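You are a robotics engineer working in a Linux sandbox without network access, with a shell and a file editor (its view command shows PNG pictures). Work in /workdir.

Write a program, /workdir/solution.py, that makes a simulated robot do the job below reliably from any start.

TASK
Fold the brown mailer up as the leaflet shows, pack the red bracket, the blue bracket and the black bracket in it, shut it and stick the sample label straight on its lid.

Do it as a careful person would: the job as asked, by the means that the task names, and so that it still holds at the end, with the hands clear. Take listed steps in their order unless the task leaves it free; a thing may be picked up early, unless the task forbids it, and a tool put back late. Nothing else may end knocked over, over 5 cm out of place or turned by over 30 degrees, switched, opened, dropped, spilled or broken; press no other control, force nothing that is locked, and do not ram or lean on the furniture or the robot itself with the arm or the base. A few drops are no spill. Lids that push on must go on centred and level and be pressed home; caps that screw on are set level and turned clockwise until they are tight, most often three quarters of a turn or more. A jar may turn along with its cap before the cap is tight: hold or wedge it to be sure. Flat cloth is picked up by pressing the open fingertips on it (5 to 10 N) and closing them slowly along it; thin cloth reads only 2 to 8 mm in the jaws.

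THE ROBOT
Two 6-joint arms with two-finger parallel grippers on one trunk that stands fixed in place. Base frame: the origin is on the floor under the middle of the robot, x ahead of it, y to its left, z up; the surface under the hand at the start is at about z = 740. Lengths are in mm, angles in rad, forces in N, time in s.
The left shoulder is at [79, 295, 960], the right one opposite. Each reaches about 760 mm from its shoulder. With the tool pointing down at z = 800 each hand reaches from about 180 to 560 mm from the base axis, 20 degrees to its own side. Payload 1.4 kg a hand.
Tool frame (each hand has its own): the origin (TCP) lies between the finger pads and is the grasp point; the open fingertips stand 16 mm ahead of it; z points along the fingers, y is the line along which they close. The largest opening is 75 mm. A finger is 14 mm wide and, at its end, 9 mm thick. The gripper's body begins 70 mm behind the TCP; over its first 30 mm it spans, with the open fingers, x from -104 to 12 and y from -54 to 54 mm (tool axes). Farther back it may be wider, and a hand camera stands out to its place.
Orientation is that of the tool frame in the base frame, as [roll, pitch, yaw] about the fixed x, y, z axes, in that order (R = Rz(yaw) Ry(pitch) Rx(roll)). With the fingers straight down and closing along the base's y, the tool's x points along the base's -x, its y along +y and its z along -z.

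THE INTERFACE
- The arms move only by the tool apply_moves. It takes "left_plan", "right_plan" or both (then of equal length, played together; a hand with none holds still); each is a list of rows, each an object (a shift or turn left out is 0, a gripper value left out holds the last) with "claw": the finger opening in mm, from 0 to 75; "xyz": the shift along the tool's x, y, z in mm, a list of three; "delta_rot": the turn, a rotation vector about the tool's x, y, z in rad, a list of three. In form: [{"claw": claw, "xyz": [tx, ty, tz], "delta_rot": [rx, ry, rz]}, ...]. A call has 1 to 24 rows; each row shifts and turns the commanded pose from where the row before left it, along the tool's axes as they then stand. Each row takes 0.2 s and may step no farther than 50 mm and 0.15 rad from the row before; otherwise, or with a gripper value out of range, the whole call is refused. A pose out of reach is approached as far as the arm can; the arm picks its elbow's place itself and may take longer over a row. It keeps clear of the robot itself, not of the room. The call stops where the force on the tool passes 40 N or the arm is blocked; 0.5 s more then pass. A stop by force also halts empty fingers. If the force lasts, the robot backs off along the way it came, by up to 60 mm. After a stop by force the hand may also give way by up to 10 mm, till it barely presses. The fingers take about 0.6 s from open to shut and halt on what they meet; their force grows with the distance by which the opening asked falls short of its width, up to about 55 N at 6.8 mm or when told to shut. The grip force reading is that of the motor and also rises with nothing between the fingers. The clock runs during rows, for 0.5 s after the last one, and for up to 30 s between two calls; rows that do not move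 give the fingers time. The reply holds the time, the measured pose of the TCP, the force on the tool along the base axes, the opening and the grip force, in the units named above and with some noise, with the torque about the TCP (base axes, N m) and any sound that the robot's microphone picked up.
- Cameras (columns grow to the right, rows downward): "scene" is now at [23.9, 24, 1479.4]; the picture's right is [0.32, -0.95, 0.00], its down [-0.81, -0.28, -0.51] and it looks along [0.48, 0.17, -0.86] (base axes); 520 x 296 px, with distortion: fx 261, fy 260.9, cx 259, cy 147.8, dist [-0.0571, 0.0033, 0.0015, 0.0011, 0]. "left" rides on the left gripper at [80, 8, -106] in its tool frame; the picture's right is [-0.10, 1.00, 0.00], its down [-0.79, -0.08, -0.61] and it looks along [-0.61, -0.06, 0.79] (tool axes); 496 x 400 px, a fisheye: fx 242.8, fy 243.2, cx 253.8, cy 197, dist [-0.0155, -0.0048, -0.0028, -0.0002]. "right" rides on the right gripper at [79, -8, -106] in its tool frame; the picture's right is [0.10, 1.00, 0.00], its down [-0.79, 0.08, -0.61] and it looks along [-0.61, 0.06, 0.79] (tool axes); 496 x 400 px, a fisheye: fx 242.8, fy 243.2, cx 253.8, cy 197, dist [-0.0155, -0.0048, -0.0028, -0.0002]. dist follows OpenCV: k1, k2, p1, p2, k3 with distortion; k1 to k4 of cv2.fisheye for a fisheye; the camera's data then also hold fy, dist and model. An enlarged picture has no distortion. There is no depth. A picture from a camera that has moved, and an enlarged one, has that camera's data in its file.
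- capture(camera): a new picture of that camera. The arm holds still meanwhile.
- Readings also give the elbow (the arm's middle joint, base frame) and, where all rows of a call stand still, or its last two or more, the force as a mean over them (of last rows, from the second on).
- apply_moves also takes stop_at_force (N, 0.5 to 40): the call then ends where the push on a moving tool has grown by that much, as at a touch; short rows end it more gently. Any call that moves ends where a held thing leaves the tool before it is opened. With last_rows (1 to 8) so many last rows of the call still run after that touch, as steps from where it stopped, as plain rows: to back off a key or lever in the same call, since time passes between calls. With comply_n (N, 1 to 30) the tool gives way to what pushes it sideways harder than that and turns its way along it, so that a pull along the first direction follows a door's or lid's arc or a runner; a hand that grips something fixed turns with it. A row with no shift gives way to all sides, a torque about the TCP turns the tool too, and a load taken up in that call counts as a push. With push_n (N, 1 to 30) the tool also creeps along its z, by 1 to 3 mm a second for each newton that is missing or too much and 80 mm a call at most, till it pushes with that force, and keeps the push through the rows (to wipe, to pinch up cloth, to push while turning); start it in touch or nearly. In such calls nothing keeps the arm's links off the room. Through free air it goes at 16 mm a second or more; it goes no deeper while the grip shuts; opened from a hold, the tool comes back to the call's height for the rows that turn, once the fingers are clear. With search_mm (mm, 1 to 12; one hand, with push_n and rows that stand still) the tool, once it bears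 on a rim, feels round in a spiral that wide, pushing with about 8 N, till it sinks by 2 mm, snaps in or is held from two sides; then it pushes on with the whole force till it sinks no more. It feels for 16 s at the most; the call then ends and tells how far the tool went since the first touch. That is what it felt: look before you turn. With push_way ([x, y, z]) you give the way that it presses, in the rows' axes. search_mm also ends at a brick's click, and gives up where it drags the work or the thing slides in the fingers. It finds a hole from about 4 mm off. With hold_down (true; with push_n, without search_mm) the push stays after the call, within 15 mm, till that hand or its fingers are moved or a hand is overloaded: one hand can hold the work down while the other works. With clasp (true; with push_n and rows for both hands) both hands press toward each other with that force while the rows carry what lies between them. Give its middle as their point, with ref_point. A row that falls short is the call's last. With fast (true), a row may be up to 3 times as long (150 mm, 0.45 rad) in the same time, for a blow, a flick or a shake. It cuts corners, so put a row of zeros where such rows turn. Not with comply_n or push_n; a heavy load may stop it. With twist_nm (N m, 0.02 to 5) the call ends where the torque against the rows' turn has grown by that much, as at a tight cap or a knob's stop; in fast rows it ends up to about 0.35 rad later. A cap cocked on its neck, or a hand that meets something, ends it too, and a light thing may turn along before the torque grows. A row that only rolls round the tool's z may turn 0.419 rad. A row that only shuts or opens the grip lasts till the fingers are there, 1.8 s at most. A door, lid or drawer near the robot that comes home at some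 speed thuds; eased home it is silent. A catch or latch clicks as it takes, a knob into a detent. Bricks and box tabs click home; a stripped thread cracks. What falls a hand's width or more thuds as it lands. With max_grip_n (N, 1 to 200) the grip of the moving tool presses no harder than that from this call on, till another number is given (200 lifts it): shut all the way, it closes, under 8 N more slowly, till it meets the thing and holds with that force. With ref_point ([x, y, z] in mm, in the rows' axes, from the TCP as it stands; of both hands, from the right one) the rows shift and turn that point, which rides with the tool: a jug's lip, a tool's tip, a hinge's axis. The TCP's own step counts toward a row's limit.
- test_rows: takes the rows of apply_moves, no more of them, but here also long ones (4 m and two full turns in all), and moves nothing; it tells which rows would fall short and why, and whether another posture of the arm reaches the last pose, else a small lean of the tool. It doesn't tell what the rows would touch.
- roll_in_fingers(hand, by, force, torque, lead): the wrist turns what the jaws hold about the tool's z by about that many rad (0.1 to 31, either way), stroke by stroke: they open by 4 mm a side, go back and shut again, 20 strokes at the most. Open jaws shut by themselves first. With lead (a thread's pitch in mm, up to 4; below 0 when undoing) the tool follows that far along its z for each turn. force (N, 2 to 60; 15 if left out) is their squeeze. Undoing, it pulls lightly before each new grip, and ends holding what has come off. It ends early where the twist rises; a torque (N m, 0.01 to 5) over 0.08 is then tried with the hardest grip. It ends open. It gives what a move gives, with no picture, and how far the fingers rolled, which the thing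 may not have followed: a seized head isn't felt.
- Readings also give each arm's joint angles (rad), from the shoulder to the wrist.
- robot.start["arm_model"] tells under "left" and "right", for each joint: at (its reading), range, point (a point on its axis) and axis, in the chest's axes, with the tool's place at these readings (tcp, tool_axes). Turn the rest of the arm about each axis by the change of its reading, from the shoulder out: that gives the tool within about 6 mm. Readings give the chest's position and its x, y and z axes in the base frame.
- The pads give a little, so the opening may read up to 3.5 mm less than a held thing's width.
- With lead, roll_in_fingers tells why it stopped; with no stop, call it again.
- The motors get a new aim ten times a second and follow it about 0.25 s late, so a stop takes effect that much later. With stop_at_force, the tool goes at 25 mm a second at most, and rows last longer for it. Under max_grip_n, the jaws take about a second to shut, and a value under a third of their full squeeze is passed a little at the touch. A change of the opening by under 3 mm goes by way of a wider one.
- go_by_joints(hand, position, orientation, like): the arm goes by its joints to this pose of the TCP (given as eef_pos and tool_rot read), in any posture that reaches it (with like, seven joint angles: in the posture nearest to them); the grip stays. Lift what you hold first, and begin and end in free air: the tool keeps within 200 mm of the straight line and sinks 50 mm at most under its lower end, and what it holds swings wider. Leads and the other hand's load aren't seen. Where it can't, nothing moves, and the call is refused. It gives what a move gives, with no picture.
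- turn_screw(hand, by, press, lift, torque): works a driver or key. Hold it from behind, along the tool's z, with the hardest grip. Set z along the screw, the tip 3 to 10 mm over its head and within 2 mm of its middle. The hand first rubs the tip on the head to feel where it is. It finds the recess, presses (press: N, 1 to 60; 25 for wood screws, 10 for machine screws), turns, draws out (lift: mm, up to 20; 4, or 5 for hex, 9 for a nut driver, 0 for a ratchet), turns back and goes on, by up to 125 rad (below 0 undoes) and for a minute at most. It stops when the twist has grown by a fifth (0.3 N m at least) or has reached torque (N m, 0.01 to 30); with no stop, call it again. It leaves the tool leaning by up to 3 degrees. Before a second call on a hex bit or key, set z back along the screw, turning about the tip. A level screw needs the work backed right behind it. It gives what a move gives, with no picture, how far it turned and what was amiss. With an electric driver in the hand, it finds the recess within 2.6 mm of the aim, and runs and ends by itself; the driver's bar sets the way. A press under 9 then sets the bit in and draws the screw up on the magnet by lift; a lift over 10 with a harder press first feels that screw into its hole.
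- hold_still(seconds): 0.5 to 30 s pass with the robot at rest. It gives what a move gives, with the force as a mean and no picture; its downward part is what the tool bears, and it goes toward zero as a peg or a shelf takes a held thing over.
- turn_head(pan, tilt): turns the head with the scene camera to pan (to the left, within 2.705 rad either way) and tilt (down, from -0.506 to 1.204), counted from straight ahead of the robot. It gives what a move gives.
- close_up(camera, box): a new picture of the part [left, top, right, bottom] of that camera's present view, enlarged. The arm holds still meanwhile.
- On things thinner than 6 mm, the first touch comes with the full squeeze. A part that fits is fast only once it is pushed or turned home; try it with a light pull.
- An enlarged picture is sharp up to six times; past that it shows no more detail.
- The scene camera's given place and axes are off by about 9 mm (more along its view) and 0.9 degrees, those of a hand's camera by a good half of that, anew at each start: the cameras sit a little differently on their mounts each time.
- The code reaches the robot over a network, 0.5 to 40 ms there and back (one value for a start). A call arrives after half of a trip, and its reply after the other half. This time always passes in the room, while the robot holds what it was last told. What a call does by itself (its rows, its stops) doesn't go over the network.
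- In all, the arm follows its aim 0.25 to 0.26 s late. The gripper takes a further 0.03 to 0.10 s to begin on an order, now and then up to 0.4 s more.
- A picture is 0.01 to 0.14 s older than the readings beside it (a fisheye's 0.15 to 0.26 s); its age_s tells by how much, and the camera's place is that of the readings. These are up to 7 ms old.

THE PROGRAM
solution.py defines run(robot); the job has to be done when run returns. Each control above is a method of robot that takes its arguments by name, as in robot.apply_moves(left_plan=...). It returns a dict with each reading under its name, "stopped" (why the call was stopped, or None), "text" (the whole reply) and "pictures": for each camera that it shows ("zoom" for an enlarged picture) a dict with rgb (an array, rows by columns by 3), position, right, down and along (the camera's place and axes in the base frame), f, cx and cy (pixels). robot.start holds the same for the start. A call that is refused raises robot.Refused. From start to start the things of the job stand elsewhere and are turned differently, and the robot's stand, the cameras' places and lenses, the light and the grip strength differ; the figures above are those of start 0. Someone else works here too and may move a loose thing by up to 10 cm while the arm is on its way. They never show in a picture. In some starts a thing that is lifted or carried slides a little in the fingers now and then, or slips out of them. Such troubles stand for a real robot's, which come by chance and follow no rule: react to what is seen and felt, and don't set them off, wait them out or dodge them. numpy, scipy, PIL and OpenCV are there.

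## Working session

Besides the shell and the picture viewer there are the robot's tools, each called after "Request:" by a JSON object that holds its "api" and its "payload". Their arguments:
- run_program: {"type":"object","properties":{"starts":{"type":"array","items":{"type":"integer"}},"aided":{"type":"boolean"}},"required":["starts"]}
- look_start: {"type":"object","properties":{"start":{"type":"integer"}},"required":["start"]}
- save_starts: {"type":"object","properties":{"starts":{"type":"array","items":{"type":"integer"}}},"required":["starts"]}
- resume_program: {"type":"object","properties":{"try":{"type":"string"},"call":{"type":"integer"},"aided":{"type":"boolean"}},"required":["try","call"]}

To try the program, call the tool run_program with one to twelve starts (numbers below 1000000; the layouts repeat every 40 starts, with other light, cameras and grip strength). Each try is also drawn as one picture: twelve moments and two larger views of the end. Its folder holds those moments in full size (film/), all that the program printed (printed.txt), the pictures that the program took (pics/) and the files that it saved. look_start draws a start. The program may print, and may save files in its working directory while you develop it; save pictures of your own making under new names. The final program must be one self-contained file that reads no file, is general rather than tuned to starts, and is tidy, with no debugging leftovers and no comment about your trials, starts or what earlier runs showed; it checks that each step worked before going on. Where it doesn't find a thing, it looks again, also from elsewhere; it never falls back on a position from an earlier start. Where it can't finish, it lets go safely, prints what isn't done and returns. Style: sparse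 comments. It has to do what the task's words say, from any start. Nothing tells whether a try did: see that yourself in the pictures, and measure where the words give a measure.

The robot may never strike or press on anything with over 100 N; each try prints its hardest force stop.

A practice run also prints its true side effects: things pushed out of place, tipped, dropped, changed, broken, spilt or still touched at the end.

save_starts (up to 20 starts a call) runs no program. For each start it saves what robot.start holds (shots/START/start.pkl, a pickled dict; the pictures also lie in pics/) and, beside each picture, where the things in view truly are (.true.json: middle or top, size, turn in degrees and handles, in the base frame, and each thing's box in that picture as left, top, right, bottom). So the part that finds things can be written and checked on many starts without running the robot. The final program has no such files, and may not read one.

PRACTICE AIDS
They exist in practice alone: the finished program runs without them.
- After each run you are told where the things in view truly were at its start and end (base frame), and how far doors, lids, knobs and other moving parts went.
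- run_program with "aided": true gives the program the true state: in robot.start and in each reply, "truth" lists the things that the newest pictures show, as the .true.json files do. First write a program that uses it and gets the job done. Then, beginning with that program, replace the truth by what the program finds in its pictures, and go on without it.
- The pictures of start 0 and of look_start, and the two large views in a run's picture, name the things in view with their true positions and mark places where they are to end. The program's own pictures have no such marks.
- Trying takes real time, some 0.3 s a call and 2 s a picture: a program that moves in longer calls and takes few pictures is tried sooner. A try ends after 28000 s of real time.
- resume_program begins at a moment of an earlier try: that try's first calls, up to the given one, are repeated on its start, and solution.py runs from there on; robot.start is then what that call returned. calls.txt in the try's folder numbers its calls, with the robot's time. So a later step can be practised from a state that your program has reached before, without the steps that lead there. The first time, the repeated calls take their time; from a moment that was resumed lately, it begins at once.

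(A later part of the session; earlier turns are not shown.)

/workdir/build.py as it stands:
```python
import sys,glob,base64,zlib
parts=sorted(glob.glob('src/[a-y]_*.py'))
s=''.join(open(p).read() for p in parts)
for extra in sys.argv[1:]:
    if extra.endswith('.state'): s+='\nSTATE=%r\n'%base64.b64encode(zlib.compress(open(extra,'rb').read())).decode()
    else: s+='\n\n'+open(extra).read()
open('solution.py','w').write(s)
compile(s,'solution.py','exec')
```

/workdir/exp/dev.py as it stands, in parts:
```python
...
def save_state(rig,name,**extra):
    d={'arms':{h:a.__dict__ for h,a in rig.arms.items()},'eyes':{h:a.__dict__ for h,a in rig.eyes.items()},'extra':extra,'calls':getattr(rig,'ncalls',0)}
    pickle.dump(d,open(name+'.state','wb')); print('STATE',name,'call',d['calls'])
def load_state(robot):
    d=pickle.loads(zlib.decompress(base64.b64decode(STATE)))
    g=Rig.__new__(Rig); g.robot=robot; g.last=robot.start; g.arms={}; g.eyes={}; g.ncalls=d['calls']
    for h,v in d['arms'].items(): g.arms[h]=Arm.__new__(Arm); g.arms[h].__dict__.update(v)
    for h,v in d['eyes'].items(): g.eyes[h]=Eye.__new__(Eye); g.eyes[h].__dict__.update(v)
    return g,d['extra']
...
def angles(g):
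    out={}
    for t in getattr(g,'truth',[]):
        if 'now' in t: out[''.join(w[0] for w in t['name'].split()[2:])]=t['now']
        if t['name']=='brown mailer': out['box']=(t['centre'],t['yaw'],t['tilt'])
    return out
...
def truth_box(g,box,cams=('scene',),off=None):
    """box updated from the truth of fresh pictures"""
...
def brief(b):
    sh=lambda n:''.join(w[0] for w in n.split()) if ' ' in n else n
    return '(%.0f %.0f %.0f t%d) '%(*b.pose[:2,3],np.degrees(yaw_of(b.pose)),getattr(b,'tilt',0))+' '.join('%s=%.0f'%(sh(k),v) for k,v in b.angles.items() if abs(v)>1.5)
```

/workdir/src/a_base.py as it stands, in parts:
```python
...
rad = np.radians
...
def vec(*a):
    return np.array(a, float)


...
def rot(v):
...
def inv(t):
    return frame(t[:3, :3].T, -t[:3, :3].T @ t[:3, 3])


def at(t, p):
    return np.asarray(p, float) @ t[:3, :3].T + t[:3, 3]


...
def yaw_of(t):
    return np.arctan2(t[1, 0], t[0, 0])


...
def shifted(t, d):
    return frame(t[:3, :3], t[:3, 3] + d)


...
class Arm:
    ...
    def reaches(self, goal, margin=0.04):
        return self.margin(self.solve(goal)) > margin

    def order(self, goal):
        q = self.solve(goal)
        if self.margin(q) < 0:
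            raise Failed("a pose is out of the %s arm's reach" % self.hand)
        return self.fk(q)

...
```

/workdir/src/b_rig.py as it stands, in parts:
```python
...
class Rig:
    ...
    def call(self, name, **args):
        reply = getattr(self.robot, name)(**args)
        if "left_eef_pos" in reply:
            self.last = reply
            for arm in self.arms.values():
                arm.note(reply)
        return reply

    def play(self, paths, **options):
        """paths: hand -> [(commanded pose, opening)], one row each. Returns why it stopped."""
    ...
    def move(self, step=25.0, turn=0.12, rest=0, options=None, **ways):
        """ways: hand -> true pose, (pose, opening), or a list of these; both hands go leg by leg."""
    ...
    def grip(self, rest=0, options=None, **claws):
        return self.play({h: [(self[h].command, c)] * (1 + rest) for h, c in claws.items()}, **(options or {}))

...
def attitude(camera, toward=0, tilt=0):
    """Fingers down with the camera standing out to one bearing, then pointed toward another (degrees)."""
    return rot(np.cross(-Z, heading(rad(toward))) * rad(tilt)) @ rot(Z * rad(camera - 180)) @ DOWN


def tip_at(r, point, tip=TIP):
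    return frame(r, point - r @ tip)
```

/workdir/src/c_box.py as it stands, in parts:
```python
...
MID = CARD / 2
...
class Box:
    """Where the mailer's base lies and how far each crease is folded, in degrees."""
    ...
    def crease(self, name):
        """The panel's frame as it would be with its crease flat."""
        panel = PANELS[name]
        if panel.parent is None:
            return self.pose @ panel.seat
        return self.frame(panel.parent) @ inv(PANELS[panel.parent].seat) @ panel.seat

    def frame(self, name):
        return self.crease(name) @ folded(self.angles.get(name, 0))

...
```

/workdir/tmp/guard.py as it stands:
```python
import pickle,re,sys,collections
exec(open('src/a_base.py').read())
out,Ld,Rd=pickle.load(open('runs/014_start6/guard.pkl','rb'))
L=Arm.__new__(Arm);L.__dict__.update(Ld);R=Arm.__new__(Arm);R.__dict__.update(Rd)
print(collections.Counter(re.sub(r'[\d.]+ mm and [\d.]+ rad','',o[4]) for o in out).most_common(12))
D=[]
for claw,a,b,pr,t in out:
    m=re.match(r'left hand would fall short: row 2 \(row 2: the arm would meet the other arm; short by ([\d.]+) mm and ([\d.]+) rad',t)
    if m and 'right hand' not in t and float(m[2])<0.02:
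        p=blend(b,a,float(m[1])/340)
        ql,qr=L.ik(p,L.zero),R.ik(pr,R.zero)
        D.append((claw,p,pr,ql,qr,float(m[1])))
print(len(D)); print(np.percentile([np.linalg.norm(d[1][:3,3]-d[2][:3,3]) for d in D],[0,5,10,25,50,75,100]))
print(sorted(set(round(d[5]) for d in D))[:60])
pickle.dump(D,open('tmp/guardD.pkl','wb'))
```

```bash
cd /workdir && cat exp/e7.py exp/e11.py exp/e17.py exp/e3.py; cat exp/guard.py
```

```text
def run(robot):
    g,e=load_state(robot); B=e['box']; yb=np.degrees(yaw_of(B))
    H=B@frame(rot(Z*np.pi),(-90.2,-80,0))   # x outward from hinge
    R0=attitude(yb-90); L=51.8
    sgn=-np.sign((H[:3,:3].T@R0[:,1])[0])   # tool y sign toward A
    def P(psi,press,w,D):
        R=rot(H[:3,1]*-rad(psi))@R0
        return tip_at(R,at(H,(-D,0,3-press)),vec(1,sgn*(w/2+9),16))
    def st(tag):
        A=g['left']; T=inv(H)@A.pose
        print(tag,'A',at(T,(1,sgn*A.width/2,16))[::2],'B',at(T,(1,-sgn*A.width/2,16))[::2],A.width,g.last['left_grip_force'],A.force[2],end='')
        g.look('left'); a=angles(g); print('  ',a.get('lfe'),a['box'][0][:2] if 'box' in a else ''); return a.get('lfe')
    def go(way):
        return g.play({'left':[(g['left'].order(p),c) for p,c in way]})
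    phi0=0
    for stage in range(2):
        D=17
        edge=lambda p: vec(D+L*np.cos(p)+1.5*np.sin(p),L*np.sin(p)-1.5*np.cos(p)-1.5)
        e0=edge(rad(phi0)); w0=e0[0]-9; s=e0[1] if stage else 0
        g.move(left=[(P(-2,-80,w0+11,D+8),w0+11),P(-2,-10,w0+11,D+8)]); g.move(step=4,left=P(-2,25,w0+11,D+8),rest=1)
        g.grip(left=w0+1); st('down'); claw=w0-2.6; g.grip(left=claw,rest=1); st('shut')
        way=[]
        for p in np.arange(phi0+2,120,2):
            e1=edge(rad(p)); w=np.sqrt(e1@e1-s*s); psi=np.degrees(np.arctan2(e1[1],e1[0])-np.arctan2(s,w))
            if psi>35: break
            if w-9-claw<1.2:
                go(way+way[-1:]); way=[]; st('%d %.0f %.1f'%(p,psi,claw))
                claw-=3.1; D-=max(0,w-9-claw-2.6); g.grip(left=claw); st('step')
            way.append((P(psi,25+psi/4,w-9,D),claw))
        go(way+way[-1:]); st(p)
        g.grip(left=75,rest=2); 
        g.move(left=P(10,-60,74,D)); phi0=st('free')
        save_state(g,'a%d'%stage,box=B)
def run(robot):
    g,e=load_state(robot); B=shifted(e['box'],vec(2,-5.5,0)); yb=np.degrees(yaw_of(B))
    g.look('left'); print(angles(g))
    H=B@frame(rot(Z*np.pi),(-90.2,-80,0))   # x outward from hinge
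    R0=attitude(yb-90); L=51.8
    sgn=-np.sign((H[:3,:3].T@R0[:,1])[0])   # tool y sign toward hinge
    def RR(tilt): return rot(H[:3,1]*rad(tilt))@R0     # tilt>0: fingers point toward the hinge
    def P(tilt,x,z,w):   # lower finger's inner tip edge at x,z
        return tip_at(RR(tilt),at(H,(x,0,z)),vec(1,-sgn*w/2,16))
    for t in (35,40,45,50): print(t,g['left'].margin(g['left'].solve(P(t,50,7,14))),end=' ')
    print(H[:3,:3].T@RR(45)[:,2])
    def st(tag):
        A=g['left']; T=inv(H)@A.pose
        print(tag,'lo',at(T,(1,-sgn*A.width/2,16))[::2],A.width,g.last['left_grip_force'],H[:3,:3].T@A.force,end='')
        g.look('left'); a=angles(g); print('  ',a.get('lfe'),a.get('fw'),a.get('box')); return a.get('lfe')
    t=45;w=14
    g.move(left=[(P(t,75,60,w),w),P(t,62,15,w)]); g.move(step=4,left=P(t,60,3,w),rest=1); st('down')
    g.move(step=2,left=P(t,44,4,w),rest=1); st('in')
    g.move(step=2,left=P(t,40,14,w),rest=1); st('up')
    g.grip(left=0,rest=1); st('shut')
    def G(phi,depth,press=0):
        return shifted(tip_at(RR(90-phi),at(H,vec(0,0,1.5)+(L-depth)*vec(np.cos(rad(phi)),0,np.sin(rad(phi)))),vec(1,0,16)),-press*Z)
    g.move(step=3,left=G(45,7),rest=1); st('45')
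    for phi in (60,90):
        g.move(step=3,turn=0.06,left=[G(p,7,3) for p in (phi-10,phi)],rest=1); st(phi)
    save_state(g,'g90',box=B)
    g.grip(left=30,rest=2); st('open')
    g.grip(left=75,rest=2); st('open')
    g.move(left=shifted(g['left'].aim,60*Z)); st('free')
def run(robot):
    g,e=load_state(robot); box=Box(e['box']); A=g['left']
    name='front'; L=57.7
    def st(tag):
        nonlocal box
        T=inv(H)@A.pose
        print(tag,'A',at(T,(1,sgn*A.width/2,16))[::2],'B',at(T,(1,-sgn*A.width/2,16))[::2],A.width,g.last['left_grip_force'],A.force[2],end=' ')
        box=truth_box(g,box,['left']); print(brief(box), 'hinge %.1f'%at(inv(H),box.crease(name)[:3,3])[0])
    def go(way): return g.play({'left':[(A.order(p),c) for p,c in way]})
    for stage in range(3):
        H=box.crease(name)@frame(p=(0,-30,0)); out=np.degrees(yaw_of(H))
        R0=attitude(out-90); sgn=-np.sign((H[:3,:3].T@R0[:,1])[0])
        def P(psi,press,w,D): return tip_at(rot(H[:3,1]*-rad(psi))@R0,at(H,(-D,0,MID-press)),vec(1,sgn*(w/2+9),16))
        phi0=box.angles[name]
        edge=lambda p,D: vec(D+L*np.cos(p)+1.5*np.sin(p),L*np.sin(p)-1.5*np.cos(p)-1.5)
        D=[15,21,22][stage]; press=30
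        e0=edge(rad(phi0),D); w0=e0[0]-9; s=max(e0[1],0); wo=min(75,w0+9); lean=-2 if stage==0 else 1
        Do=D+(wo-w0)/2
        g.move(left=[(P(lean,-80,wo,Do),wo),P(lean,-10,wo,Do)]); g.move(step=4,left=P(lean,press,wo,Do),rest=1); st('down')
        claw=w0-3; g.grip(left=claw,rest=1); st('shut')
        if stage==0:
            go([(P(psi,press+psi/4,w0,D),claw) for psi in [*np.arange(0,21,2),20]]); st('rolled')
            go([(P(psi,press+psi/4,w0,D),claw) for psi in [22,24,24]]); st('rolled')
        else:
            for top in (8,16,24,30):
                way=[(P(psi,press+psi/4,claw+1,D),claw) for psi in np.arange(top-6,top+1,2)]
                go(way+way[-1:]); st('roll %d'%top)
                claw=A.width-4.5; go([(P(top,press+top/4,claw+1,D),claw)]*2); st('step')
            for k in range(3):
                claw=max(A.width-12,4); go([(P(top,press+top/4,claw+1,D),claw)]*2); st('step')
        g.call('hold_still',seconds=3)
        g.grip(left=75,rest=2); g.move(left=shifted(A.aim,110*Z)); st('free')
        save_state(g,'a%d'%stage,box=box.pose,angles=box.angles)
        if box.angles[name]>40: break
def run(robot):
    g=Rig(robot)
    for h in HANDS: park(g,h)
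    B,sc=find_blank(g.look('scene')); print(B[:2,3],np.degrees(yaw_of(B)),sc)
    S=sight_from_head(g,B)
    for h in HANDS:
        S+=survey(g,h,B,9); park(g,h)
        print(h,len(S),g.eyes[h].tips)
    pickle.dump((B,S,robot.start,{h:g.eyes[h].tips for h in HANDS}),open('sights.pkl','wb'))
    (B,),mis=adjust(g,[(B,S)])
    print(B[:2,3],np.degrees(yaw_of(B)),mis)
    for h in HANDS: print(h,g[h].error)
    for h,e in g.eyes.items(): print(h,e.error*[1,1,1,57,57,57,100,1,1])
    save_state(g,'cal',box=B)
GUARD=np.array([[0.0, -35.9, -7.7, -85.8, 12.7], [0.0, -10.4, -4.3, -61.9, 16.2], [0.0, -66.1, 10.9, -50.9, 7.5], [0.0, -108.1, -31.0, -93.6, 6.9], [0.0, -94.4, -53.6, -117.8, 2.0], [0.0, -87.8, 51.4, -93.8, 5.3], [0.0, -79.5, 38.0, -123.8, 8.1], [0.0, -42.2, -28.7, -88.6, 5.0], [0.0, -24.7, -35.9, -121.8, 4.0], [0.0, -37.6, 41.3, -86.1, 6.6], [0.0, -36.1, 37.7, -105.4, 7.5], [0.0, -7.9, -30.4, -86.1, 7.5], [0.0, -11.7, -58.6, -106.2, 6.4], [0.0, -3.0, 25.4, -89.4, 6.8], [0.0, 4.4, 43.3, -114.5, 4.0], [0.0, -37.0, -2.6, -135.4, 20.9], [0.0, 76.8, -0.9, -109.4, 5.0], [0.0, 69.2, 5.0, -128.7, 2.0], [0.0, 102.3, -4.8, -133.6, 3.8], [0.0, 34.1, -9.9, -111.4, 2.1], [1.0, -0.3, 13.4, 1.6, 28.9], [1.0, -68.1, 9.4, 1.0, 27.1], [1.0, 20.6, -2.7, -0.7, 28.1], [2.0, -77.0, 11.3, -5.2, 21.5], [2.0, -2.7, 34.7, 10.5, 27.2], [2.0, -6.2, -28.6, -26.9, 36.7], [2.0, 61.3, 3.2, -71.7, 47.1], [3.0, -47.8, 6.1, 4.1, 27.1], [3.0, -102.4, 5.7, 3.6, 27.6], [3.0, -149.4, 5.2, 5.1, 27.6]])
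def guard_spheres(A,p):
    q=A.solve(p); l=A.links(q); p=l[-1]@A.tool
    p3,p2=at(l[3],A.points[3]),at(l[2],A.points[2])
    a3=l[3][:3,:3]@A.axes[3]; a4=l[4][:3,:3]@A.axes[4]; z=p[:3,2]; d=unit(p3-p2)
    F=[p,frame(np.c_[a4,np.cross(z,a4),z],at(p,(-44,0,-166))),frame(np.c_[a4,a3,np.cross(a4,a3)],p3),frame(np.c_[d,a3,np.cross(d,a3)],p3)]
    return np.array([at(F[int(s[0])],s[1:4]) for s in GUARD])
def clear(g,l,r):
    a,b=guard_spheres(g['left'],l),guard_spheres(g['right'],r)
    return (np.linalg.norm(a[:,None]-b,axis=-1)-GUARD[:,4,None]-GUARD[:,4]).min()
```

View /workdir/runs/035_start6/film.png

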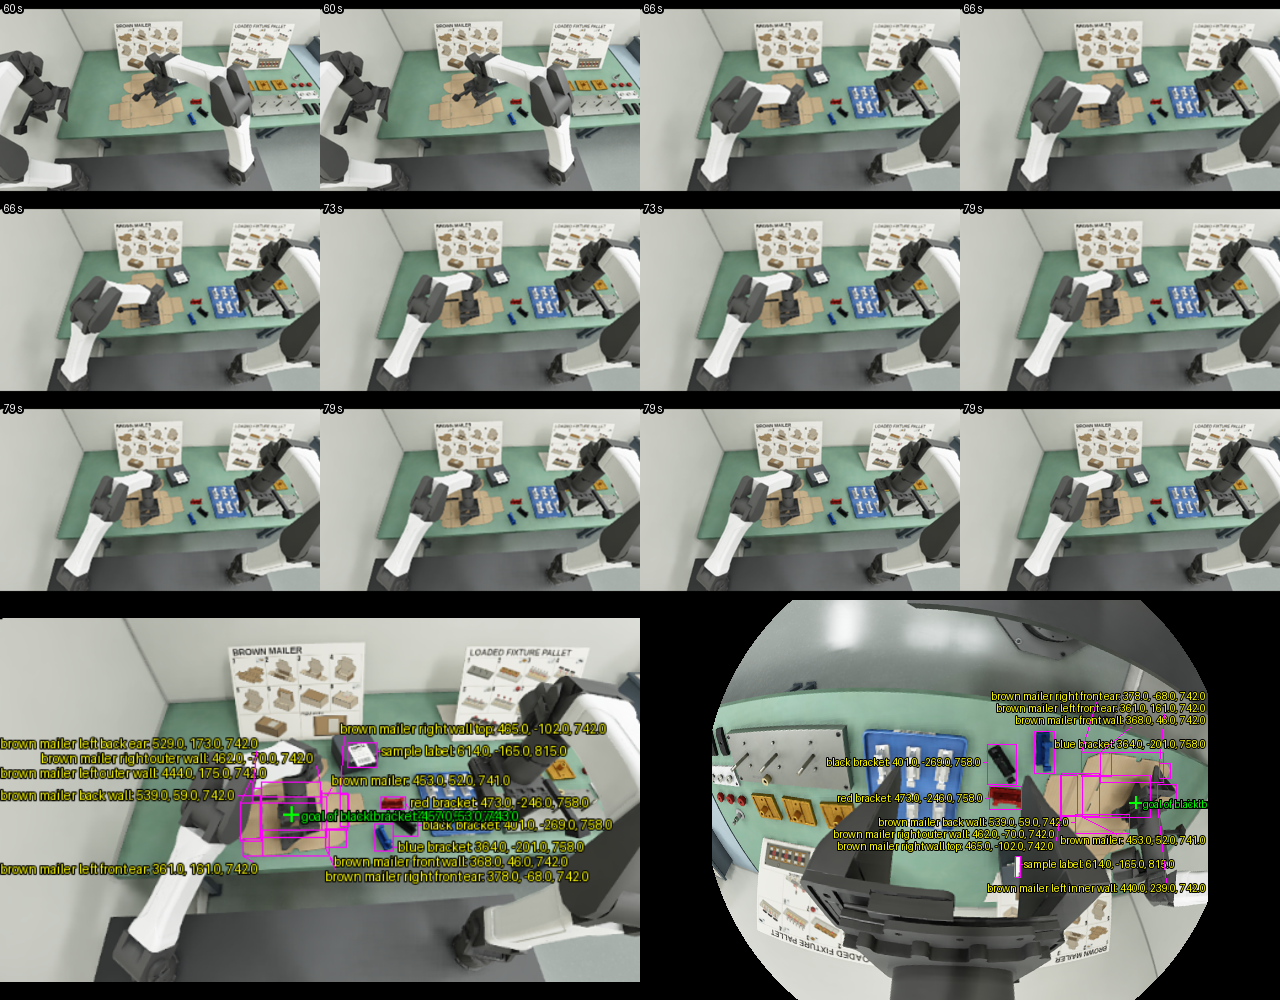

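View /workdir/tmp/lay0.png

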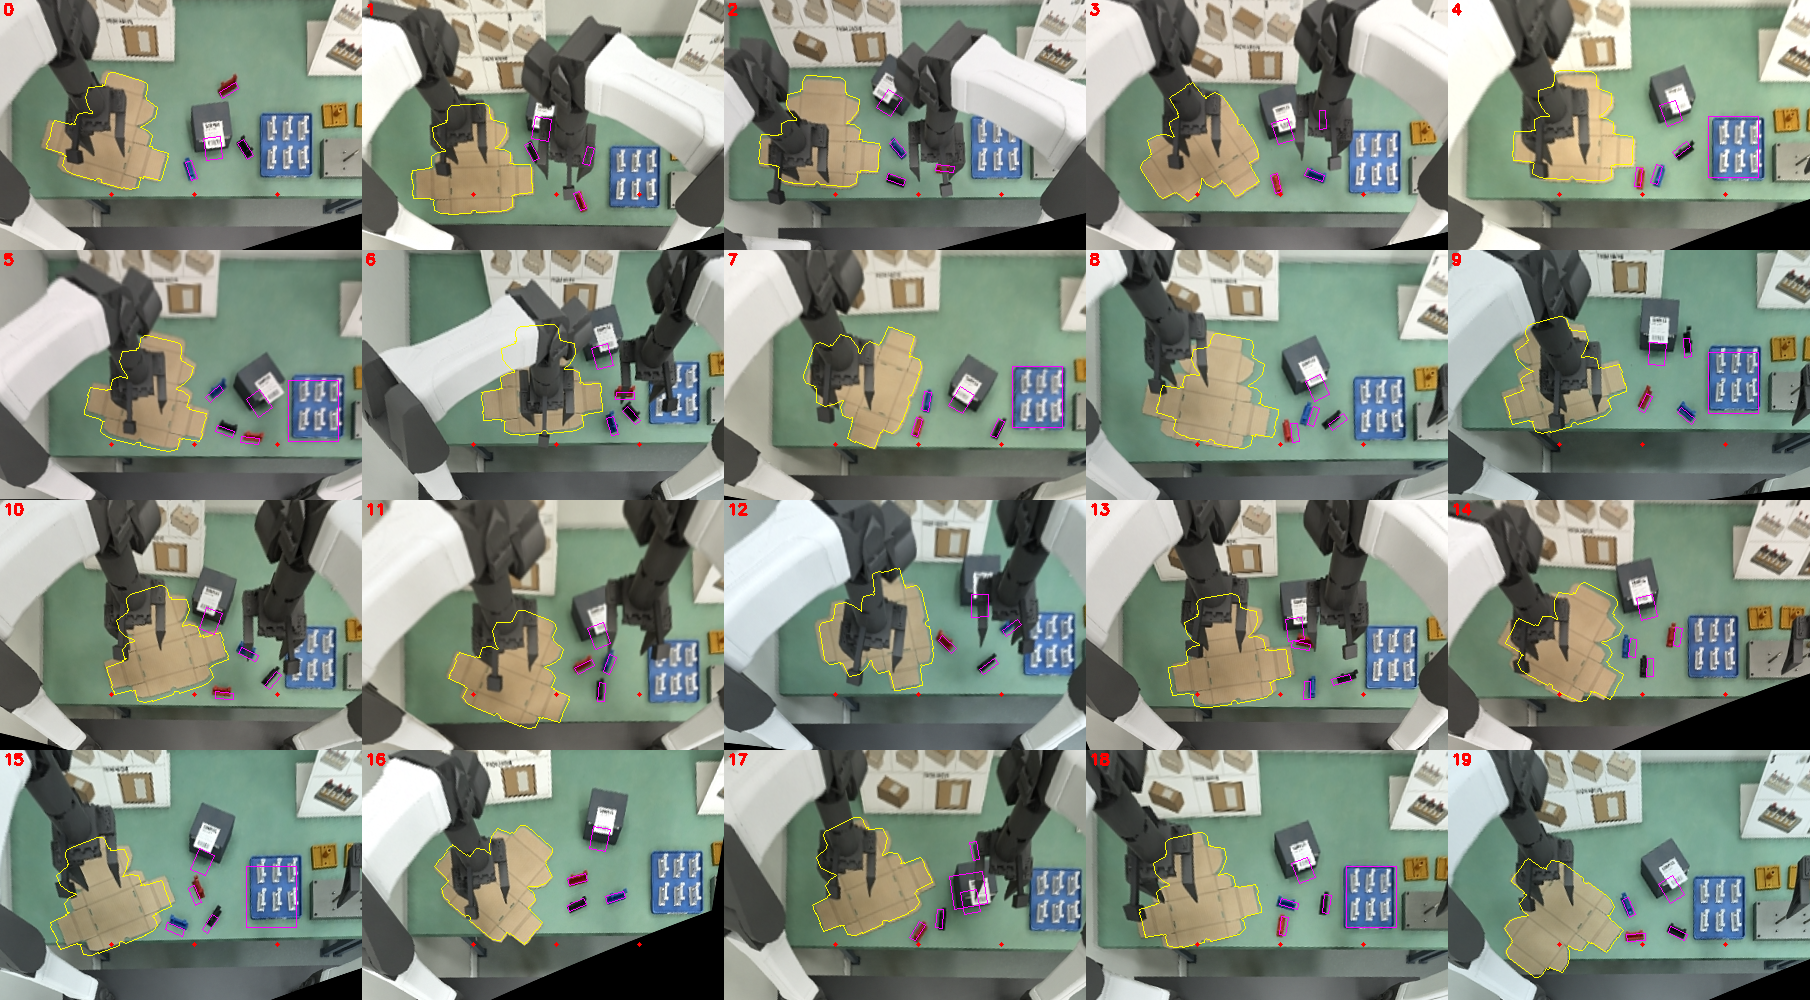

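```bash
cd /workdir && cat runs/035_start6/printed.txt | head -30; ls tmp; python3 -c "
import json,glob
d=json.load(open(sorted(glob.glob('shots/6/pics/*scene.true.json'))[0]))
for t in (d if isinstance(d,list) else d['things']): print(t)
"
```

```text
down A [-13.7    0.75] B [61.45 -2.15] 75.2 0.0 15.5 (453 54 -86 t0)  hinge 0.1
shut A [-6.81  0.65] B [54.63 -1.95] 61.5 3.4 14.0 (455 53 -86 t0)  hinge -1.8
rolled A [-6.73  2.2 ] B [50.68 22.21] 60.8 0.1 10.8 (455 53 -86 t0)  hinge -1.8
rolled A [-6.63  2.32] B [49.24 26.28] 60.8 0.0 11.1 (455 53 -86 t0)  hinge -1.8
Traceback (most recent call last):
  File "solution.py", line 809, in run
    g.grip(left=75,rest=2); g.move(left=shifted(A.aim,110*Z)); st('free')
                            ~~~~~~^^^^^^^^^^^^^^^^^^^^^^^^^^^
  File "solution.py", line 305, in move
    paths[hand] += [(self[hand].order(blend(a, b, s)), ca + s * (cb - ca))
                     ~~~~~~~~~~~~~~~~^^^^^^^^^^^^^^^^
  File "solution.py", line 179, in order
    raise Failed("a pose is out of the %s arm's reach" % self.hand)
<run_path>.Failed: a pose is out of the left arm's reach
D.pkl
cal.pkl
cal1.py
col.py
fing.py
fr.py
fr2.py
geo.py
guard.py
guard2.py
guard3.py
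guard4.py
guardD.pkl
guardx.npy
lay.pkl
lay.py
lay0.png
lay1.png
m.png
m2.png
pts.py
reach.py
rect.png
rect.py
t1.py
t2.py
t3.py
t4.py
t5.py
t6.py
t7.py
t8.py
vis0.py
{'name': 'brown mailer', 'centre': [451.0, 53.0, 741.0], 'size': [186.0, 113.0, 3.0], 'yaw': -86.0, 'tilt': 0, 'foot_top_z': [740.0, 743.0], 'box': [211, 150, 259, 179]}
{'name': 'red bracket', 'centre': [473.0, -246.0, 758.0], 'size': [24.0, 66.0, 36.0], 'yaw': -1.0, 'tilt': 0, 'foot_top_z': [740.0, 776.0], 'box': [309, 145, 329, 155]}
{'name': 'brown mailer inside', 'top': [455.0, 53.0, 743.0], 'size': [142.0, 86.0], 'yaw': -86.0}
{'name': 'blue bracket', 'centre': [364.0, -201.0, 758.0], 'size': [24.0, 66.0, 36.0], 'yaw': 106.0, 'tilt': 0, 'foot_top_z': [740.0, 776.0], 'box': [304, 167, 319, 189]}
{'name': 'black bracket', 'centre': [401.0, -269.0, 758.0], 'size': [24.0, 66.0, 36.0], 'yaw': -48.0, 'tilt': 0, 'foot_top_z': [740.0, 776.0], 'box': [319, 158, 339, 177]}
{'name': 'sample label', 'centre': [614.0, -165.0, 815.0], 'size': [60.0, 80.0, 0.0], 'yaw': -74.0, 'tilt': 0, 'foot_top_z': [815.0, 816.0], 'box': [282, 101, 306, 121]}
{'name': 'brown mailer front wall', 'centre': [367.0, 46.0, 741.0], 'moves': 'turns', 'axis': [-0.08, 1.0, 0.0], 'pivot': [395.0, 48.0, 741.0], 'now': 0.0, 'shut_open': [90.0, 0.0], 'box': [213, 173, 267, 194]}
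{'name': 'brown mailer right front ear', 'centre': [376.0, -68.0, 741.0], 'handles': [[382.0, -87.0, 741.0]], 'moves': 'turns', 'axis': [-1.0, -0.08, 0.0], 'pivot': [372.0, -44.0, 741.0], 'now': -0.0, 'shut_open': [90.0, 0.0], 'box': [265, 171, 281, 187]}
{'name': 'brown mailer right inner wall', 'centre': [466.0, -134.0, 741.0], 'handles': [[467.0, -154.0, 741.0]], 'moves': 'turns', 'axis': [-1.0, -0.08, 0.0], 'pivot': [463.0, -105.0, 741.0], 'now': 0.0, 'shut_open': [90.0, 0.0], 'box': [278, 142, 298, 169]}
{'name': 'brown mailer left front ear', 'centre': [359.0, 161.0, 741.0], 'handles': [[361.0, 181.0, 741.0]], 'moves': 'turns', 'axis': [1.0, 0.08, 0.0], 'pivot': [359.0, 136.0, 741.0], 'now': -0.0, 'shut_open': [90.0, 0.0], 'box': [197, 179, 213, 194]}
{'name': 'pallet bracket', 'centre': [420.0, -373.0, 762.0], 'size': [24.0, 66.0, 36.0], 'yaw': -93.0, 'tilt': 0, 'foot_top_z': [744.0, 780.0], 'box': [351, 151, 362, 171]}
{'name': 'brown mailer right wall top', 'centre': [463.0, -102.0, 741.0], 'moves': 'turns', 'axis': [-1.0, -0.08, 0.0], 'pivot': [463.0, -98.0, 741.0], 'now': 0.0, 'shut_open': [90.0, 0.0], 'box': [276, 144, 283, 169]}
{'name': 'brown mailer right outer wall', 'centre': [461.0, -70.0, 741.0], 'moves': 'turns', 'axis': [-1.0, -0.08, 0.0], 'pivot': [458.0, -40.0, 741.0], 'now': -0.0, 'shut_open': [90.0, 0.0], 'box': [268, 143, 282, 172]}
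{'name': 'pallet bracket', 'centre': [420.0, -427.0, 762.0], 'size': [24.0, 66.0, 36.0], 'yaw': -90.0, 'tilt': 0, 'foot_top_z': [744.0, 780.0], 'box': [369, 150, 379, 170]}
{'name': 'brown mailer left outer wall', 'centre': [442.0, 175.0, 741.0], 'moves': 'turns', 'axis': [1.0, 0.08, 0.0], 'pivot': [444.0, 146.0, 741.0], 'now': -0.0, 'shut_open': [90.0, 0.0], 'box': [195, 150, 212, 181]}
{'name': 'pallet bracket', 'centre': [520.0, -373.0, 762.0], 'size': [24.0, 66.0, 36.0], 'yaw': -88.0, 'tilt': 0, 'foot_top_z': [744.0, 780.0]}
```

```bash
cd /workdir && cat > exp/e18.py <<'EOF'
def run(robot):
    g,e=load_state(robot); box=Box(e['box']); A=g['left']
    name='front'; L=57.7
    def st(tag,look=False):
        nonlocal box
        T=inv(H)@A.pose
        print('  %-7s'%tag,'A',at(T,(1,sgn*(A.width/2+9),16))[::2],'B',at(T,(1,-sgn*A.width/2,16))[::2],A.width,g.last['left_grip_force'],A.force[2],end=' ')
        if look:
            box=truth_box(g,box,['left']); print(brief(box), 'hinge %.1f'%at(inv(H),box.crease(name)[:3,3])[0],end='')
        print()
    def go(way,**o): return g.play({'left':[(A.order(p),c) for p,c in way]},**o)
    for press,lean,lean2,extra,mode in [(30,-2,0,4,None),(50,-2,1,4,None),(50,-2,1,7,None),(50,-2,1,0,5)]:
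        print(press,lean,lean2,extra,mode)
        H=box.crease(name)@frame(p=(0,-30,0)); out=np.degrees(yaw_of(H))
        R0=attitude(out-90); sgn=-np.sign((H[:3,:3].T@R0[:,1])[0])
        def P(psi,press,w,D): return tip_at(rot(H[:3,1]*-rad(psi))@R0,at(H,(-D,0,MID-press)),vec(1,sgn*(w/2+9),16))
        D=22; wo=75
        g.move(left=[(P(lean,-60,wo,D),wo),P(lean,-10,wo,D)],options=dict(max_grip_n=200)); g.move(step=5,left=P(lean,press,wo,D),rest=1); st('down')
        g.grip(left=69,rest=1); st('near')
        go([(P(lean2,press,wo,D),69)]*2); st('lean')
        if mode:
            g.grip(left=0,rest=3,options=dict(max_grip_n=mode)); claw=0
        else:
            claw=69-extra; g.grip(left=claw)
        st('shut')
        go([(P(psi,press+psi/4,wo,D),claw) for psi in [3,5,7,9,9]]); st('rolled',True)
        g.call('hold_still',seconds=3); st('held',True)
        g.grip(left=75,rest=2,options=dict(max_grip_n=200)); g.move(left=P(0,-40,wo,D)); st('free',True)
EOF
python3 build.py exp/dev.py runs/008_start6/cal.state exp/e18.py
```

```text
(no output)
```

Request:
{"api": "resume_program", "payload": {"try": "008_start6", "call": 60, "aided": true}}

```text
start 6: the program ran to its end; ended at 130 s after 48 calls; force stops 1, the hardest at 40 N; side effects: none; picture: runs/036_start6/film.png
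truly, at the start (base frame, mm): brown mailer middle [451.0, 53.0, 741.0], turned -86.0 degrees; red bracket middle [473.0, -246.0, 758.0], turned -1.0 degrees; brown mailer inside top [455.0, 53.0, 743.0], turned -86.0 degrees; blue bracket middle [364.0, -201.0, 758.0], turned 106.0 degrees; black bracket middle [401.0, -269.0, 758.0], turned -48.0 degrees; sample label middle [614.0, -165.0, 815.0], turned -74.0 degrees; brown mailer front wall middle [367.0, 46.0, 741.0], turned to 0.0 degrees (shut 90.0, open 0.0); brown mailer right front ear middle [376.0, -68.0, 741.0], turned to -0.0 degrees (shut 90.0, open 0.0); brown mailer right inner wall middle [466.0, -134.0, 741.0], turned to 0.0 degrees (shut 90.0, open 0.0); brown mailer left front ear middle [359.0, 161.0, 741.0], turned to -0.0 degrees (shut 90.0, open 0.0); pallet bracket middle [420.0, -373.0, 762.0], turned -93.0 degrees; brown mailer right wall top middle [463.0, -102.0, 741.0], turned to 0.0 degrees (shut 90.0, open 0.0); brown mailer right outer wall middle [461.0, -70.0, 741.0], turned to -0.0 degrees (shut 90.0, open 0.0); pallet bracket middle [420.0, -427.0, 762.0], turned -90.0 degrees; brown mailer left outer wall middle [442.0, 175.0, 741.0], turned to -0.0 degrees (shut 90.0, open 0.0); pallet bracket middle [520.0, -373.0, 762.0], turned -88.0 degrees
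truly, at the end (base frame, mm): brown mailer middle [461.0, 53.0, 741.0], turned -86.0 degrees; red bracket middle [473.0, -246.0, 758.0], turned -1.0 degrees; brown mailer inside top [465.0, 54.0, 743.0], turned -86.0 degrees; blue bracket middle [364.0, -201.0, 758.0], turned 106.0 degrees; black bracket middle [401.0, -269.0, 758.0], turned -48.0 degrees; sample label middle [614.0, -165.0, 815.0], turned -74.0 degrees; brown mailer front wall middle [376.0, 47.0, 742.0], turned to 0.0 degrees (shut 90.0, open 0.0); brown mailer left front ear middle [369.0, 162.0, 742.0], turned to 0.6 degrees (shut 90.0, open 0.0); brown mailer left outer wall middle [452.0, 176.0, 742.0], turned to 0.5 degrees (shut 90.0, open 0.0); brown mailer right front ear middle [386.0, -67.0, 742.0], turned to 0.3 degrees (shut 90.0, open 0.0); brown mailer left wall top middle [450.0, 208.0, 742.0], turned to -0.1 degrees (shut 90.0, open 0.0); brown mailer back wall middle [546.0, 60.0, 741.0], turned to -0.0 degrees (shut 90.0, open 0.0); brown mailer right outer wall middle [470.0, -69.0, 742.0], turned to 0.3 degrees (shut 90.0, open 0.0); brown mailer left inner wall middle [447.0, 240.0, 742.0], turned to -0.1 degrees (shut 90.0, open 0.0); brown mailer left back ear middle [536.0, 174.0, 742.0], turned to 0.1 degrees (shut 90.0, open 0.0); brown mailer right wall top middle [472.0, -101.0, 742.0], turned to -0.0 degrees (shut 90.0, open 0.0)
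truly, parts that move: brown mailer front wall turns from 90 (shut) to 0 (open) degrees: 0 at the start, 0 to 11.1 on the way, 0 at the end; brown mailer right front ear turns from 90 (shut) to 0 (open) degrees: -0 at the start, -0 to 0.3 on the way, 0.3 at the end; brown mailer right inner wall turns from 90 (shut) to 0 (open) degrees: 0 at the start, 0 to 0 on the way, 0 at the end; brown mailer left front ear turns from 90 (shut) to 0 (open) degrees: -0 at the start, -0 to 0.6 on the way, 0.6 at the end; brown mailer right wall top turns from 90 (shut) to 0 (open) degrees: 0 at the start, 0 to 0 on the way, -0 at the end; brown mailer right outer wall turns from 90 (shut) to 0 (open) degrees: -0 at the start, -0 to 0.4 on the way, 0.3 at the end; brown mailer left outer wall turns from 90 (shut) to 0 (open) degrees: -0 at the start, -0 to 0.5 on the way, 0.5 at the end; brown mailer left inner wall turns from 90 (shut) to 0 (open) degrees: 0 at the start, -0.1 to 0 on the way, -0.1 at the end
30 -2 0 4 None
  down    A [-23.51   0.54] B [60.64 -2.53] 75.2 0.0 15.4 
  near    A [-21.38   0.47] B [57.16 -2.51] 69.6 2.2 14.8 
  lean    A [-21.28  -0.34] B [57.31 -1.89] 69.6 1.9 13.1 
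  shut    A [-19.52  -0.13] B [55.86 -1.61] 66.4 7.3 12.5 
  rolled  A [-19.48  -0.96] B [55.12  8.5 ] 66.2 4.0 11.5 (455 54 -86 t0) front=11 hinge -1.9
  held    A [-19.48  -0.96] B [55.12  8.5 ] 66.2 4.1 11.8 (455 54 -86 t0) front=11 hinge -1.9
  free    A [-21.44  39.89] B [62.46 40.37] 74.9 0.0 -1.9 (456 54 -86 t0)  hinge -2.9
50 -2 1 4 None
  down    A [-23.02  -0.96] B [60.74 -3.61] 74.8 0.0 24.6 
  near    A [-21.78  -0.49] B [57.37 -3.21] 70.2 6.6 23.4 
  lean    A [-22.13  -0.81] B [56.96 -1.46] 70.1 6.0 21.1 
  shut    A [-19.4   -1.61] B [57.8  -2.05] 68.2 16.0 21.5 
  rolled  A [-20.81  -1.64] B [54.91  7.75] 67.3 14.1 18.8 (456 54 -85 t0) front=11 hinge -0.0
  held    A [-20.45  -2.04] B [55.65  7.51] 67.7 13.3 19.8 (456 54 -85 t0) front=11 hinge -0.0
  free    A [-21.91  38.98] B [62.09 39.4 ] 75.0 0.1 -2.3 (457 54 -86 t0)  hinge -1.0
50 -2 1 7 None
  down    A [-23.31  -0.35] B [60.54 -3.28] 74.9 0.1 24.2 
  near    A [-21.63  -0.39] B [57.52 -3.16] 70.2 6.7 23.5 
  lean    A [-21.79  -1.14] B [57.3  -2.19] 70.1 6.4 21.0 
  shut    A [-18.29  -1.13] B [54.2  -2.05] 63.5 7.5 22.0 
  rolled  A [-18.31  -1.65] B [53.42  7.39] 63.3 5.7 19.0 (460 54 -86 t0) front=10 hinge -3.0
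  held    A [-18.21  -1.63] B [53.33  7.37] 63.1 5.6 19.5 (460 54 -86 t0) front=10 hinge -3.0
  free    A [-24.2   40.08] B [60.19 40.86] 75.4 0.1 -2.0 (462 54 -86 t0)  hinge -5.0
50 -2 1 0 5
  down    A [-23.33  -0.79] B [60.93 -3.55] 75.3 0.1 23.2 
  near    A [-21.88  -0.3 ] B [57.17 -3.11] 70.1 6.1 23.4 
  lean    A [-21.53  -1.34] B [57.56 -2.25] 70.1 6.1 21.0 
  shut    A [-21.53  -1.34] B [57.56 -2.25] 70.1 5.7 20.4 
  rolled  A [-22.28  -1.51] B [56.03  8.17] 69.9 4.0 18.9 (462 54 -86 t0) front=11 hinge 0.0
  held    A [-22.28  -1.51] B [56.03  8.17] 69.9 4.5 19.0 (462 54 -86 t0) front=11 hinge 0.0
  [106] stopped in row 1 (left hand): the force on the tool passed its limit at 40 N (the readings are from after the stop); the commanded pose is now the measured one ['stopped in row 1 (left hand): the force on the tool passed its limit at 40 N (the readings are from after the stop); the commanded pose is now the measured one']
  free    A [-25.08  34.21] B [58.72 34.48] 74.8 0.1 0.8 (463 54 -86 t0)  hinge -1.0
```

```bash
cd /workdir
cat > exp/e19.py <<'EOF'
def run(robot):
    g,e=load_state(robot); box=Box(e['box']); A=g['left']
    name='front'; L=57.7
    def st(tag,look=False):
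        nonlocal box
        T=inv(H)@A.pose
        print('  %-7s'%tag,'A',at(T,(1,sgn*(A.width/2+9),16))[::2],'B',at(T,(1,-sgn*A.width/2,16))[::2],A.width,g.last['left_grip_force'],A.force[2],end=' ')
        if look:
            box=truth_box(g,box,['left']); print(brief(box), 'hinge %.1f'%at(inv(H),box.crease(name)[:3,3])[0],end='')
        print()
    def go(way,**o): return g.play({'left':[(A.order(p),c) for p,c in way]},**o)
    for stage in range(4):
        H=box.crease(name)@frame(p=(0,-30,0)); out=np.degrees(yaw_of(H))
        R0=attitude(out-90); sgn=-np.sign((H[:3,:3].T@R0[:,1])[0])
        def P(psi,press,w,D): return tip_at(rot(H[:3,1]*-rad(psi))@R0,at(H,(-D,0,MID-press)),vec(1,sgn*(w/2+9),16))
        phi0=box.angles[name]; press=30; D=22
        edge=lambda p,D: vec(D+L*np.cos(p)+1.5*np.sin(p),L*np.sin(p)-1.5*np.cos(p)-1.5)
        top=max(p for p in range(0,56,2) if A.reaches(P(p,0,70,D)) and A.reaches(P(p,press,70,D)))
        print('stage',stage,'phi0',phi0,'top',top)
        lean=-2 if phi0<5 else 0
        e0=edge(rad(phi0),D); w0=e0[0]-9; s=max(e0[1],0); wo=min(75,w0+8)
        g.move(left=[(P(lean,-60,wo,D),wo),P(lean,-10,wo,D)]); g.move(step=5,left=P(lean,press,wo,D),rest=1); st('down')
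        if phi0>24:
            for w in (w0-6,w0-14,w0-24):
                go([(P(0,press*.7,w,D),w)]*2); st('clamp',True)
                if g.last['left_grip_force']>12: break
            else:
                for w in (28,18,10): go([(P(0,press*.5,w,D-3),w)]*2)
                go([(P(0,0,3,12),0)]*3); st('clamped',True)
                save_state(g,'clamped',box=box.pose,angles=box.angles); return
            continue
        claw=w0-1.5
        g.grip(left=claw,rest=1); st('near')
        claw-=3.6; way=[(P(0,press,wo,D),claw)]*2
        for p in np.arange(phi0+3,120,3):
            e1=edge(rad(p),D); w=np.sqrt(e1@e1-s*s)-9; psi=np.degrees(np.arctan2(e1[1],e1[0])-np.arctan2(s,w+9))
            if psi>top: break
            if w-claw<4.5: claw-=3.6
            way.append((P(psi,press+psi/4,wo-(w0-w),D),claw))
        go(way+way[-1:]); st('rolled %d'%p,True)
        g.call('hold_still',seconds=6)
        go([(shifted(way[-1][0],Z*press*.8),claw)]*1)
        g.grip(left=75,rest=1); g.move(left=[P(psi,-15,75,D),P(psi/2,-50,75,D)]); st('free',True)
        save_state(g,'a%d'%stage,box=box.pose,angles=box.angles)
EOF
python3 build.py exp/dev.py runs/008_start6/cal.state exp/e19.py
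```

```text
(no output)
```

Request:
{"api": "resume_program", "payload": {"try": "008_start6", "call": 60, "aided": true}}

```text
start 6: the program ran to its end; ended at 139 s after 40 calls; force stops 0; side effects: none; picture: runs/037_start6/film.png
truly, at the start (base frame, mm): brown mailer middle [451.0, 53.0, 741.0], turned -86.0 degrees; red bracket middle [473.0, -246.0, 758.0], turned -1.0 degrees; brown mailer inside top [455.0, 53.0, 743.0], turned -86.0 degrees; blue bracket middle [364.0, -201.0, 758.0], turned 106.0 degrees; black bracket middle [401.0, -269.0, 758.0], turned -48.0 degrees; sample label middle [614.0, -165.0, 815.0], turned -74.0 degrees; brown mailer front wall middle [367.0, 46.0, 741.0], turned to 0.0 degrees (shut 90.0, open 0.0); brown mailer right front ear middle [376.0, -68.0, 741.0], turned to -0.0 degrees (shut 90.0, open 0.0); brown mailer right inner wall middle [466.0, -134.0, 741.0], turned to 0.0 degrees (shut 90.0, open 0.0); brown mailer left front ear middle [359.0, 161.0, 741.0], turned to -0.0 degrees (shut 90.0, open 0.0); pallet bracket middle [420.0, -373.0, 762.0], turned -93.0 degrees; brown mailer right wall top middle [463.0, -102.0, 741.0], turned to 0.0 degrees (shut 90.0, open 0.0); brown mailer right outer wall middle [461.0, -70.0, 741.0], turned to -0.0 degrees (shut 90.0, open 0.0); pallet bracket middle [420.0, -427.0, 762.0], turned -90.0 degrees; brown mailer left outer wall middle [442.0, 175.0, 741.0], turned to -0.0 degrees (shut 90.0, open 0.0); pallet bracket middle [520.0, -373.0, 762.0], turned -88.0 degrees
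truly, at the end (base frame, mm): brown mailer middle [466.0, 53.0, 742.0], turned -86.0 degrees; red bracket middle [473.0, -246.0, 758.0], turned -1.0 degrees; brown mailer inside top [470.0, 53.0, 743.0], turned -86.0 degrees; blue bracket middle [364.0, -201.0, 758.0], turned 106.0 degrees; black bracket middle [401.0, -269.0, 758.0], turned -48.0 degrees; sample label middle [614.0, -165.0, 815.0], turned -74.0 degrees; brown mailer front wall middle [382.0, 46.0, 747.0], turned to 10.9 degrees (shut 90.0, open 0.0); brown mailer left front ear middle [375.0, 161.0, 747.0], turned to 0.0 degrees (shut 90.0, open 0.0); brown mailer left outer wall middle [457.0, 175.0, 742.0], turned to 0.4 degrees (shut 90.0, open 0.0); brown mailer right front ear middle [392.0, -68.0, 747.0], turned to 0.0 degrees (shut 90.0, open 0.0); brown mailer left wall top middle [455.0, 207.0, 742.0], turned to -0.0 degrees (shut 90.0, open 0.0); brown mailer back wall middle [552.0, 59.0, 741.0], turned to -0.0 degrees (shut 90.0, open 0.0); brown mailer right outer wall middle [476.0, -69.0, 742.0], turned to 0.1 degrees (shut 90.0, open 0.0); brown mailer left inner wall middle [453.0, 239.0, 742.0], turned to -0.0 degrees (shut 90.0, open 0.0); brown mailer left back ear middle [542.0, 173.0, 742.0], turned to 0.0 degrees (shut 90.0, open 0.0); brown mailer right wall top middle [478.0, -102.0, 742.0], turned to -0.0 degrees (shut 90.0, open 0.0)
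truly, parts that move: brown mailer front wall turns from 90 (shut) to 0 (open) degrees: 0 at the start, 0 to 10.9 on the way, 10.9 at the end; brown mailer right front ear turns from 90 (shut) to 0 (open) degrees: -0 at the start, -0 to -0 on the way, 0 at the end; brown mailer right inner wall turns from 90 (shut) to 0 (open) degrees: 0 at the start, 0 to 0 on the way, 0 at the end; brown mailer left front ear turns from 90 (shut) to 0 (open) degrees: -0 at the start, -0 to -0 on the way, 0 at the end; brown mailer right wall top turns from 90 (shut) to 0 (open) degrees: 0 at the start, 0 to 0 on the way, -0 at the end; brown mailer right outer wall turns from 90 (shut) to 0 (open) degrees: -0 at the start, -0 to 0.2 on the way, 0.1 at the end; brown mailer left outer wall turns from 90 (shut) to 0 (open) degrees: -0 at the start, -0 to 0.7 on the way, 0.4 at the end; brown mailer left inner wall turns from 90 (shut) to 0 (open) degrees: 0 at the start, 0 to 0 on the way, -0 at the end
stage 0 phi0 0.0 top 26
  down    A [-23.97   0.47] B [60.17 -2.65] 75.2 0.0 15.4 
  near    A [-21.03   0.76] B [57.4  -2.38] 69.5 1.6 14.7 
  rolled 39 A [-17.42  -0.54] B [47.6  27.96] 62.0 0.0 10.2 (454 53 -86 t0) front=4 hinge -0.8
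  free    A [-22.91  50.66] B [58.81 70.09] 75.0 0.0 -1.0 (456 54 -86 t0) front=4 hinge -2.9
STATE a0 call 70
stage 1 phi0 4.5 top 26
  down    A [-22.05   0.26] B [61.8  -2.61] 74.9 0.0 15.3 
  near    A [-20.26   0.32] B [58.08 -2.7 ] 69.4 2.4 13.9 
  rolled 40 A [-17.    -0.93] B [47.96 27.44] 61.9 0.0 9.3 (458 53 -86 t0) front=5 hinge -1.9
  free    A [-21.77  49.39] B [60.01 69.02] 75.1 0.1 -1.8 (459 53 -86 t0) front=5 hinge -2.9
STATE a1 call 80
stage 2 phi0 5.4 top 26
  down    A [-23.99   0.02] B [59.5  -1.02] 74.5 0.0 12.9 
  near    A [-23.3    0.26] B [55.99 -1.23] 70.3 8.3 11.6 
  rolled 41 A [-18.72  -0.47] B [46.23 27.69] 61.8 0.1 9.6 (462 53 -86 t0) front=10 hinge -3.0
  free    A [-22.16  49.97] B [59.11 69.55] 74.6 0.0 0.1 (463 54 -86 t0) front=10 hinge -4.1
STATE a2 call 90
stage 3 phi0 10.1 top 24
  down    A [-22.51  -0.56] B [61.08 -1.59] 74.6 0.1 12.8 
  near    A [-22.4    0.27] B [56.68 -1.25] 70.1 7.6 13.4 
  rolled 43 A [-18.18  -0.49] B [47.41 24.78] 61.3 0.0 8.3 (466 53 -86 t0) front=11 hinge -2.9
  free    A [-22.64  49.97] B [59.34 68.3 ] 75.0 0.0 -0.6 (468 54 -86 t0) front=11 hinge -5.0
STATE a3 call 100
```

```bash
cd /workdir && cat > exp/e20.py <<'EOF'
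def run(robot):
    g,e=load_state(robot); box=Box(e['box']); A=g['left']
    name='front'; L=57.7
    def st(tag,look=False):
        nonlocal box
        T=inv(H)@A.pose
        print('  %-7s'%tag,'A',at(T,(1,sgn*(A.width/2+9),16))[::2],'B',at(T,(1,-sgn*A.width/2,16))[::2],A.width,g.last['left_grip_force'],A.force[2],end=' ')
        if look:
            box=truth_box(g,box,['left']); print(brief(box), 'hinge %.1f'%at(inv(H),box.crease(name)[:3,3])[0],end='')
        print()
    def go(way,**o): return g.play({'left':[(A.order(p),c) for p,c in way]},**o)
    for stage in range(4):
        H=box.crease(name)@frame(p=(0,-30,0)); out=np.degrees(yaw_of(H))
        R0=attitude(out-90); sgn=-np.sign((H[:3,:3].T@R0[:,1])[0])
        def P(psi,press,w,D): return tip_at(rot(H[:3,1]*-rad(psi))@R0,at(H,(-D,0,MID-press)),vec(1,sgn*(w/2+9),16))
        phi0=box.angles[name]; press=34; D=19
        edge=lambda p,D: vec(D+L*np.cos(p)+1.5*np.sin(p),L*np.sin(p)-1.5*np.cos(p)-1.5)
        top=max(p for p in range(0,56,2) if A.reaches(P(p,0,70,D)) and A.reaches(P(p,press,70,D)))
        print('stage',stage,'phi0',phi0,'top',top)
        lean=-2 if phi0<5 else 0
        e0=edge(rad(phi0),D); w0=e0[0]-9; s=max(e0[1],0); wo=min(75,w0+8)
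        g.move(left=[(P(lean,-60,wo,D),wo),P(lean,-10,wo,D)]); g.move(step=5,left=P(lean,press,wo,D),rest=1); st('down')
        g.grip(left=0,rest=3,options=dict(max_grip_n=5)); st('shut',True)
        last=lean
        for psi1 in (8,16,top):
            way=[(P(psi,press+psi/4,wo-psi*psi/200,D),0) for psi in np.linspace(last,psi1,5)[1:]]; last=psi1
            go(way+way[-1:]); st('roll %d'%psi1,True)
        g.call('hold_still',seconds=6); st('held',True)
        psi=top
        g.grip(left=75,rest=1,options=dict(max_grip_n=200)); g.move(left=[P(psi,-15,75,D),P(psi/2,-50,75,D)]); st('free',True)
        save_state(g,'a%d'%stage,box=box.pose,angles=box.angles)
EOF
python3 build.py exp/dev.py runs/008_start6/cal.state exp/e20.py
```

```text
(no output)
```

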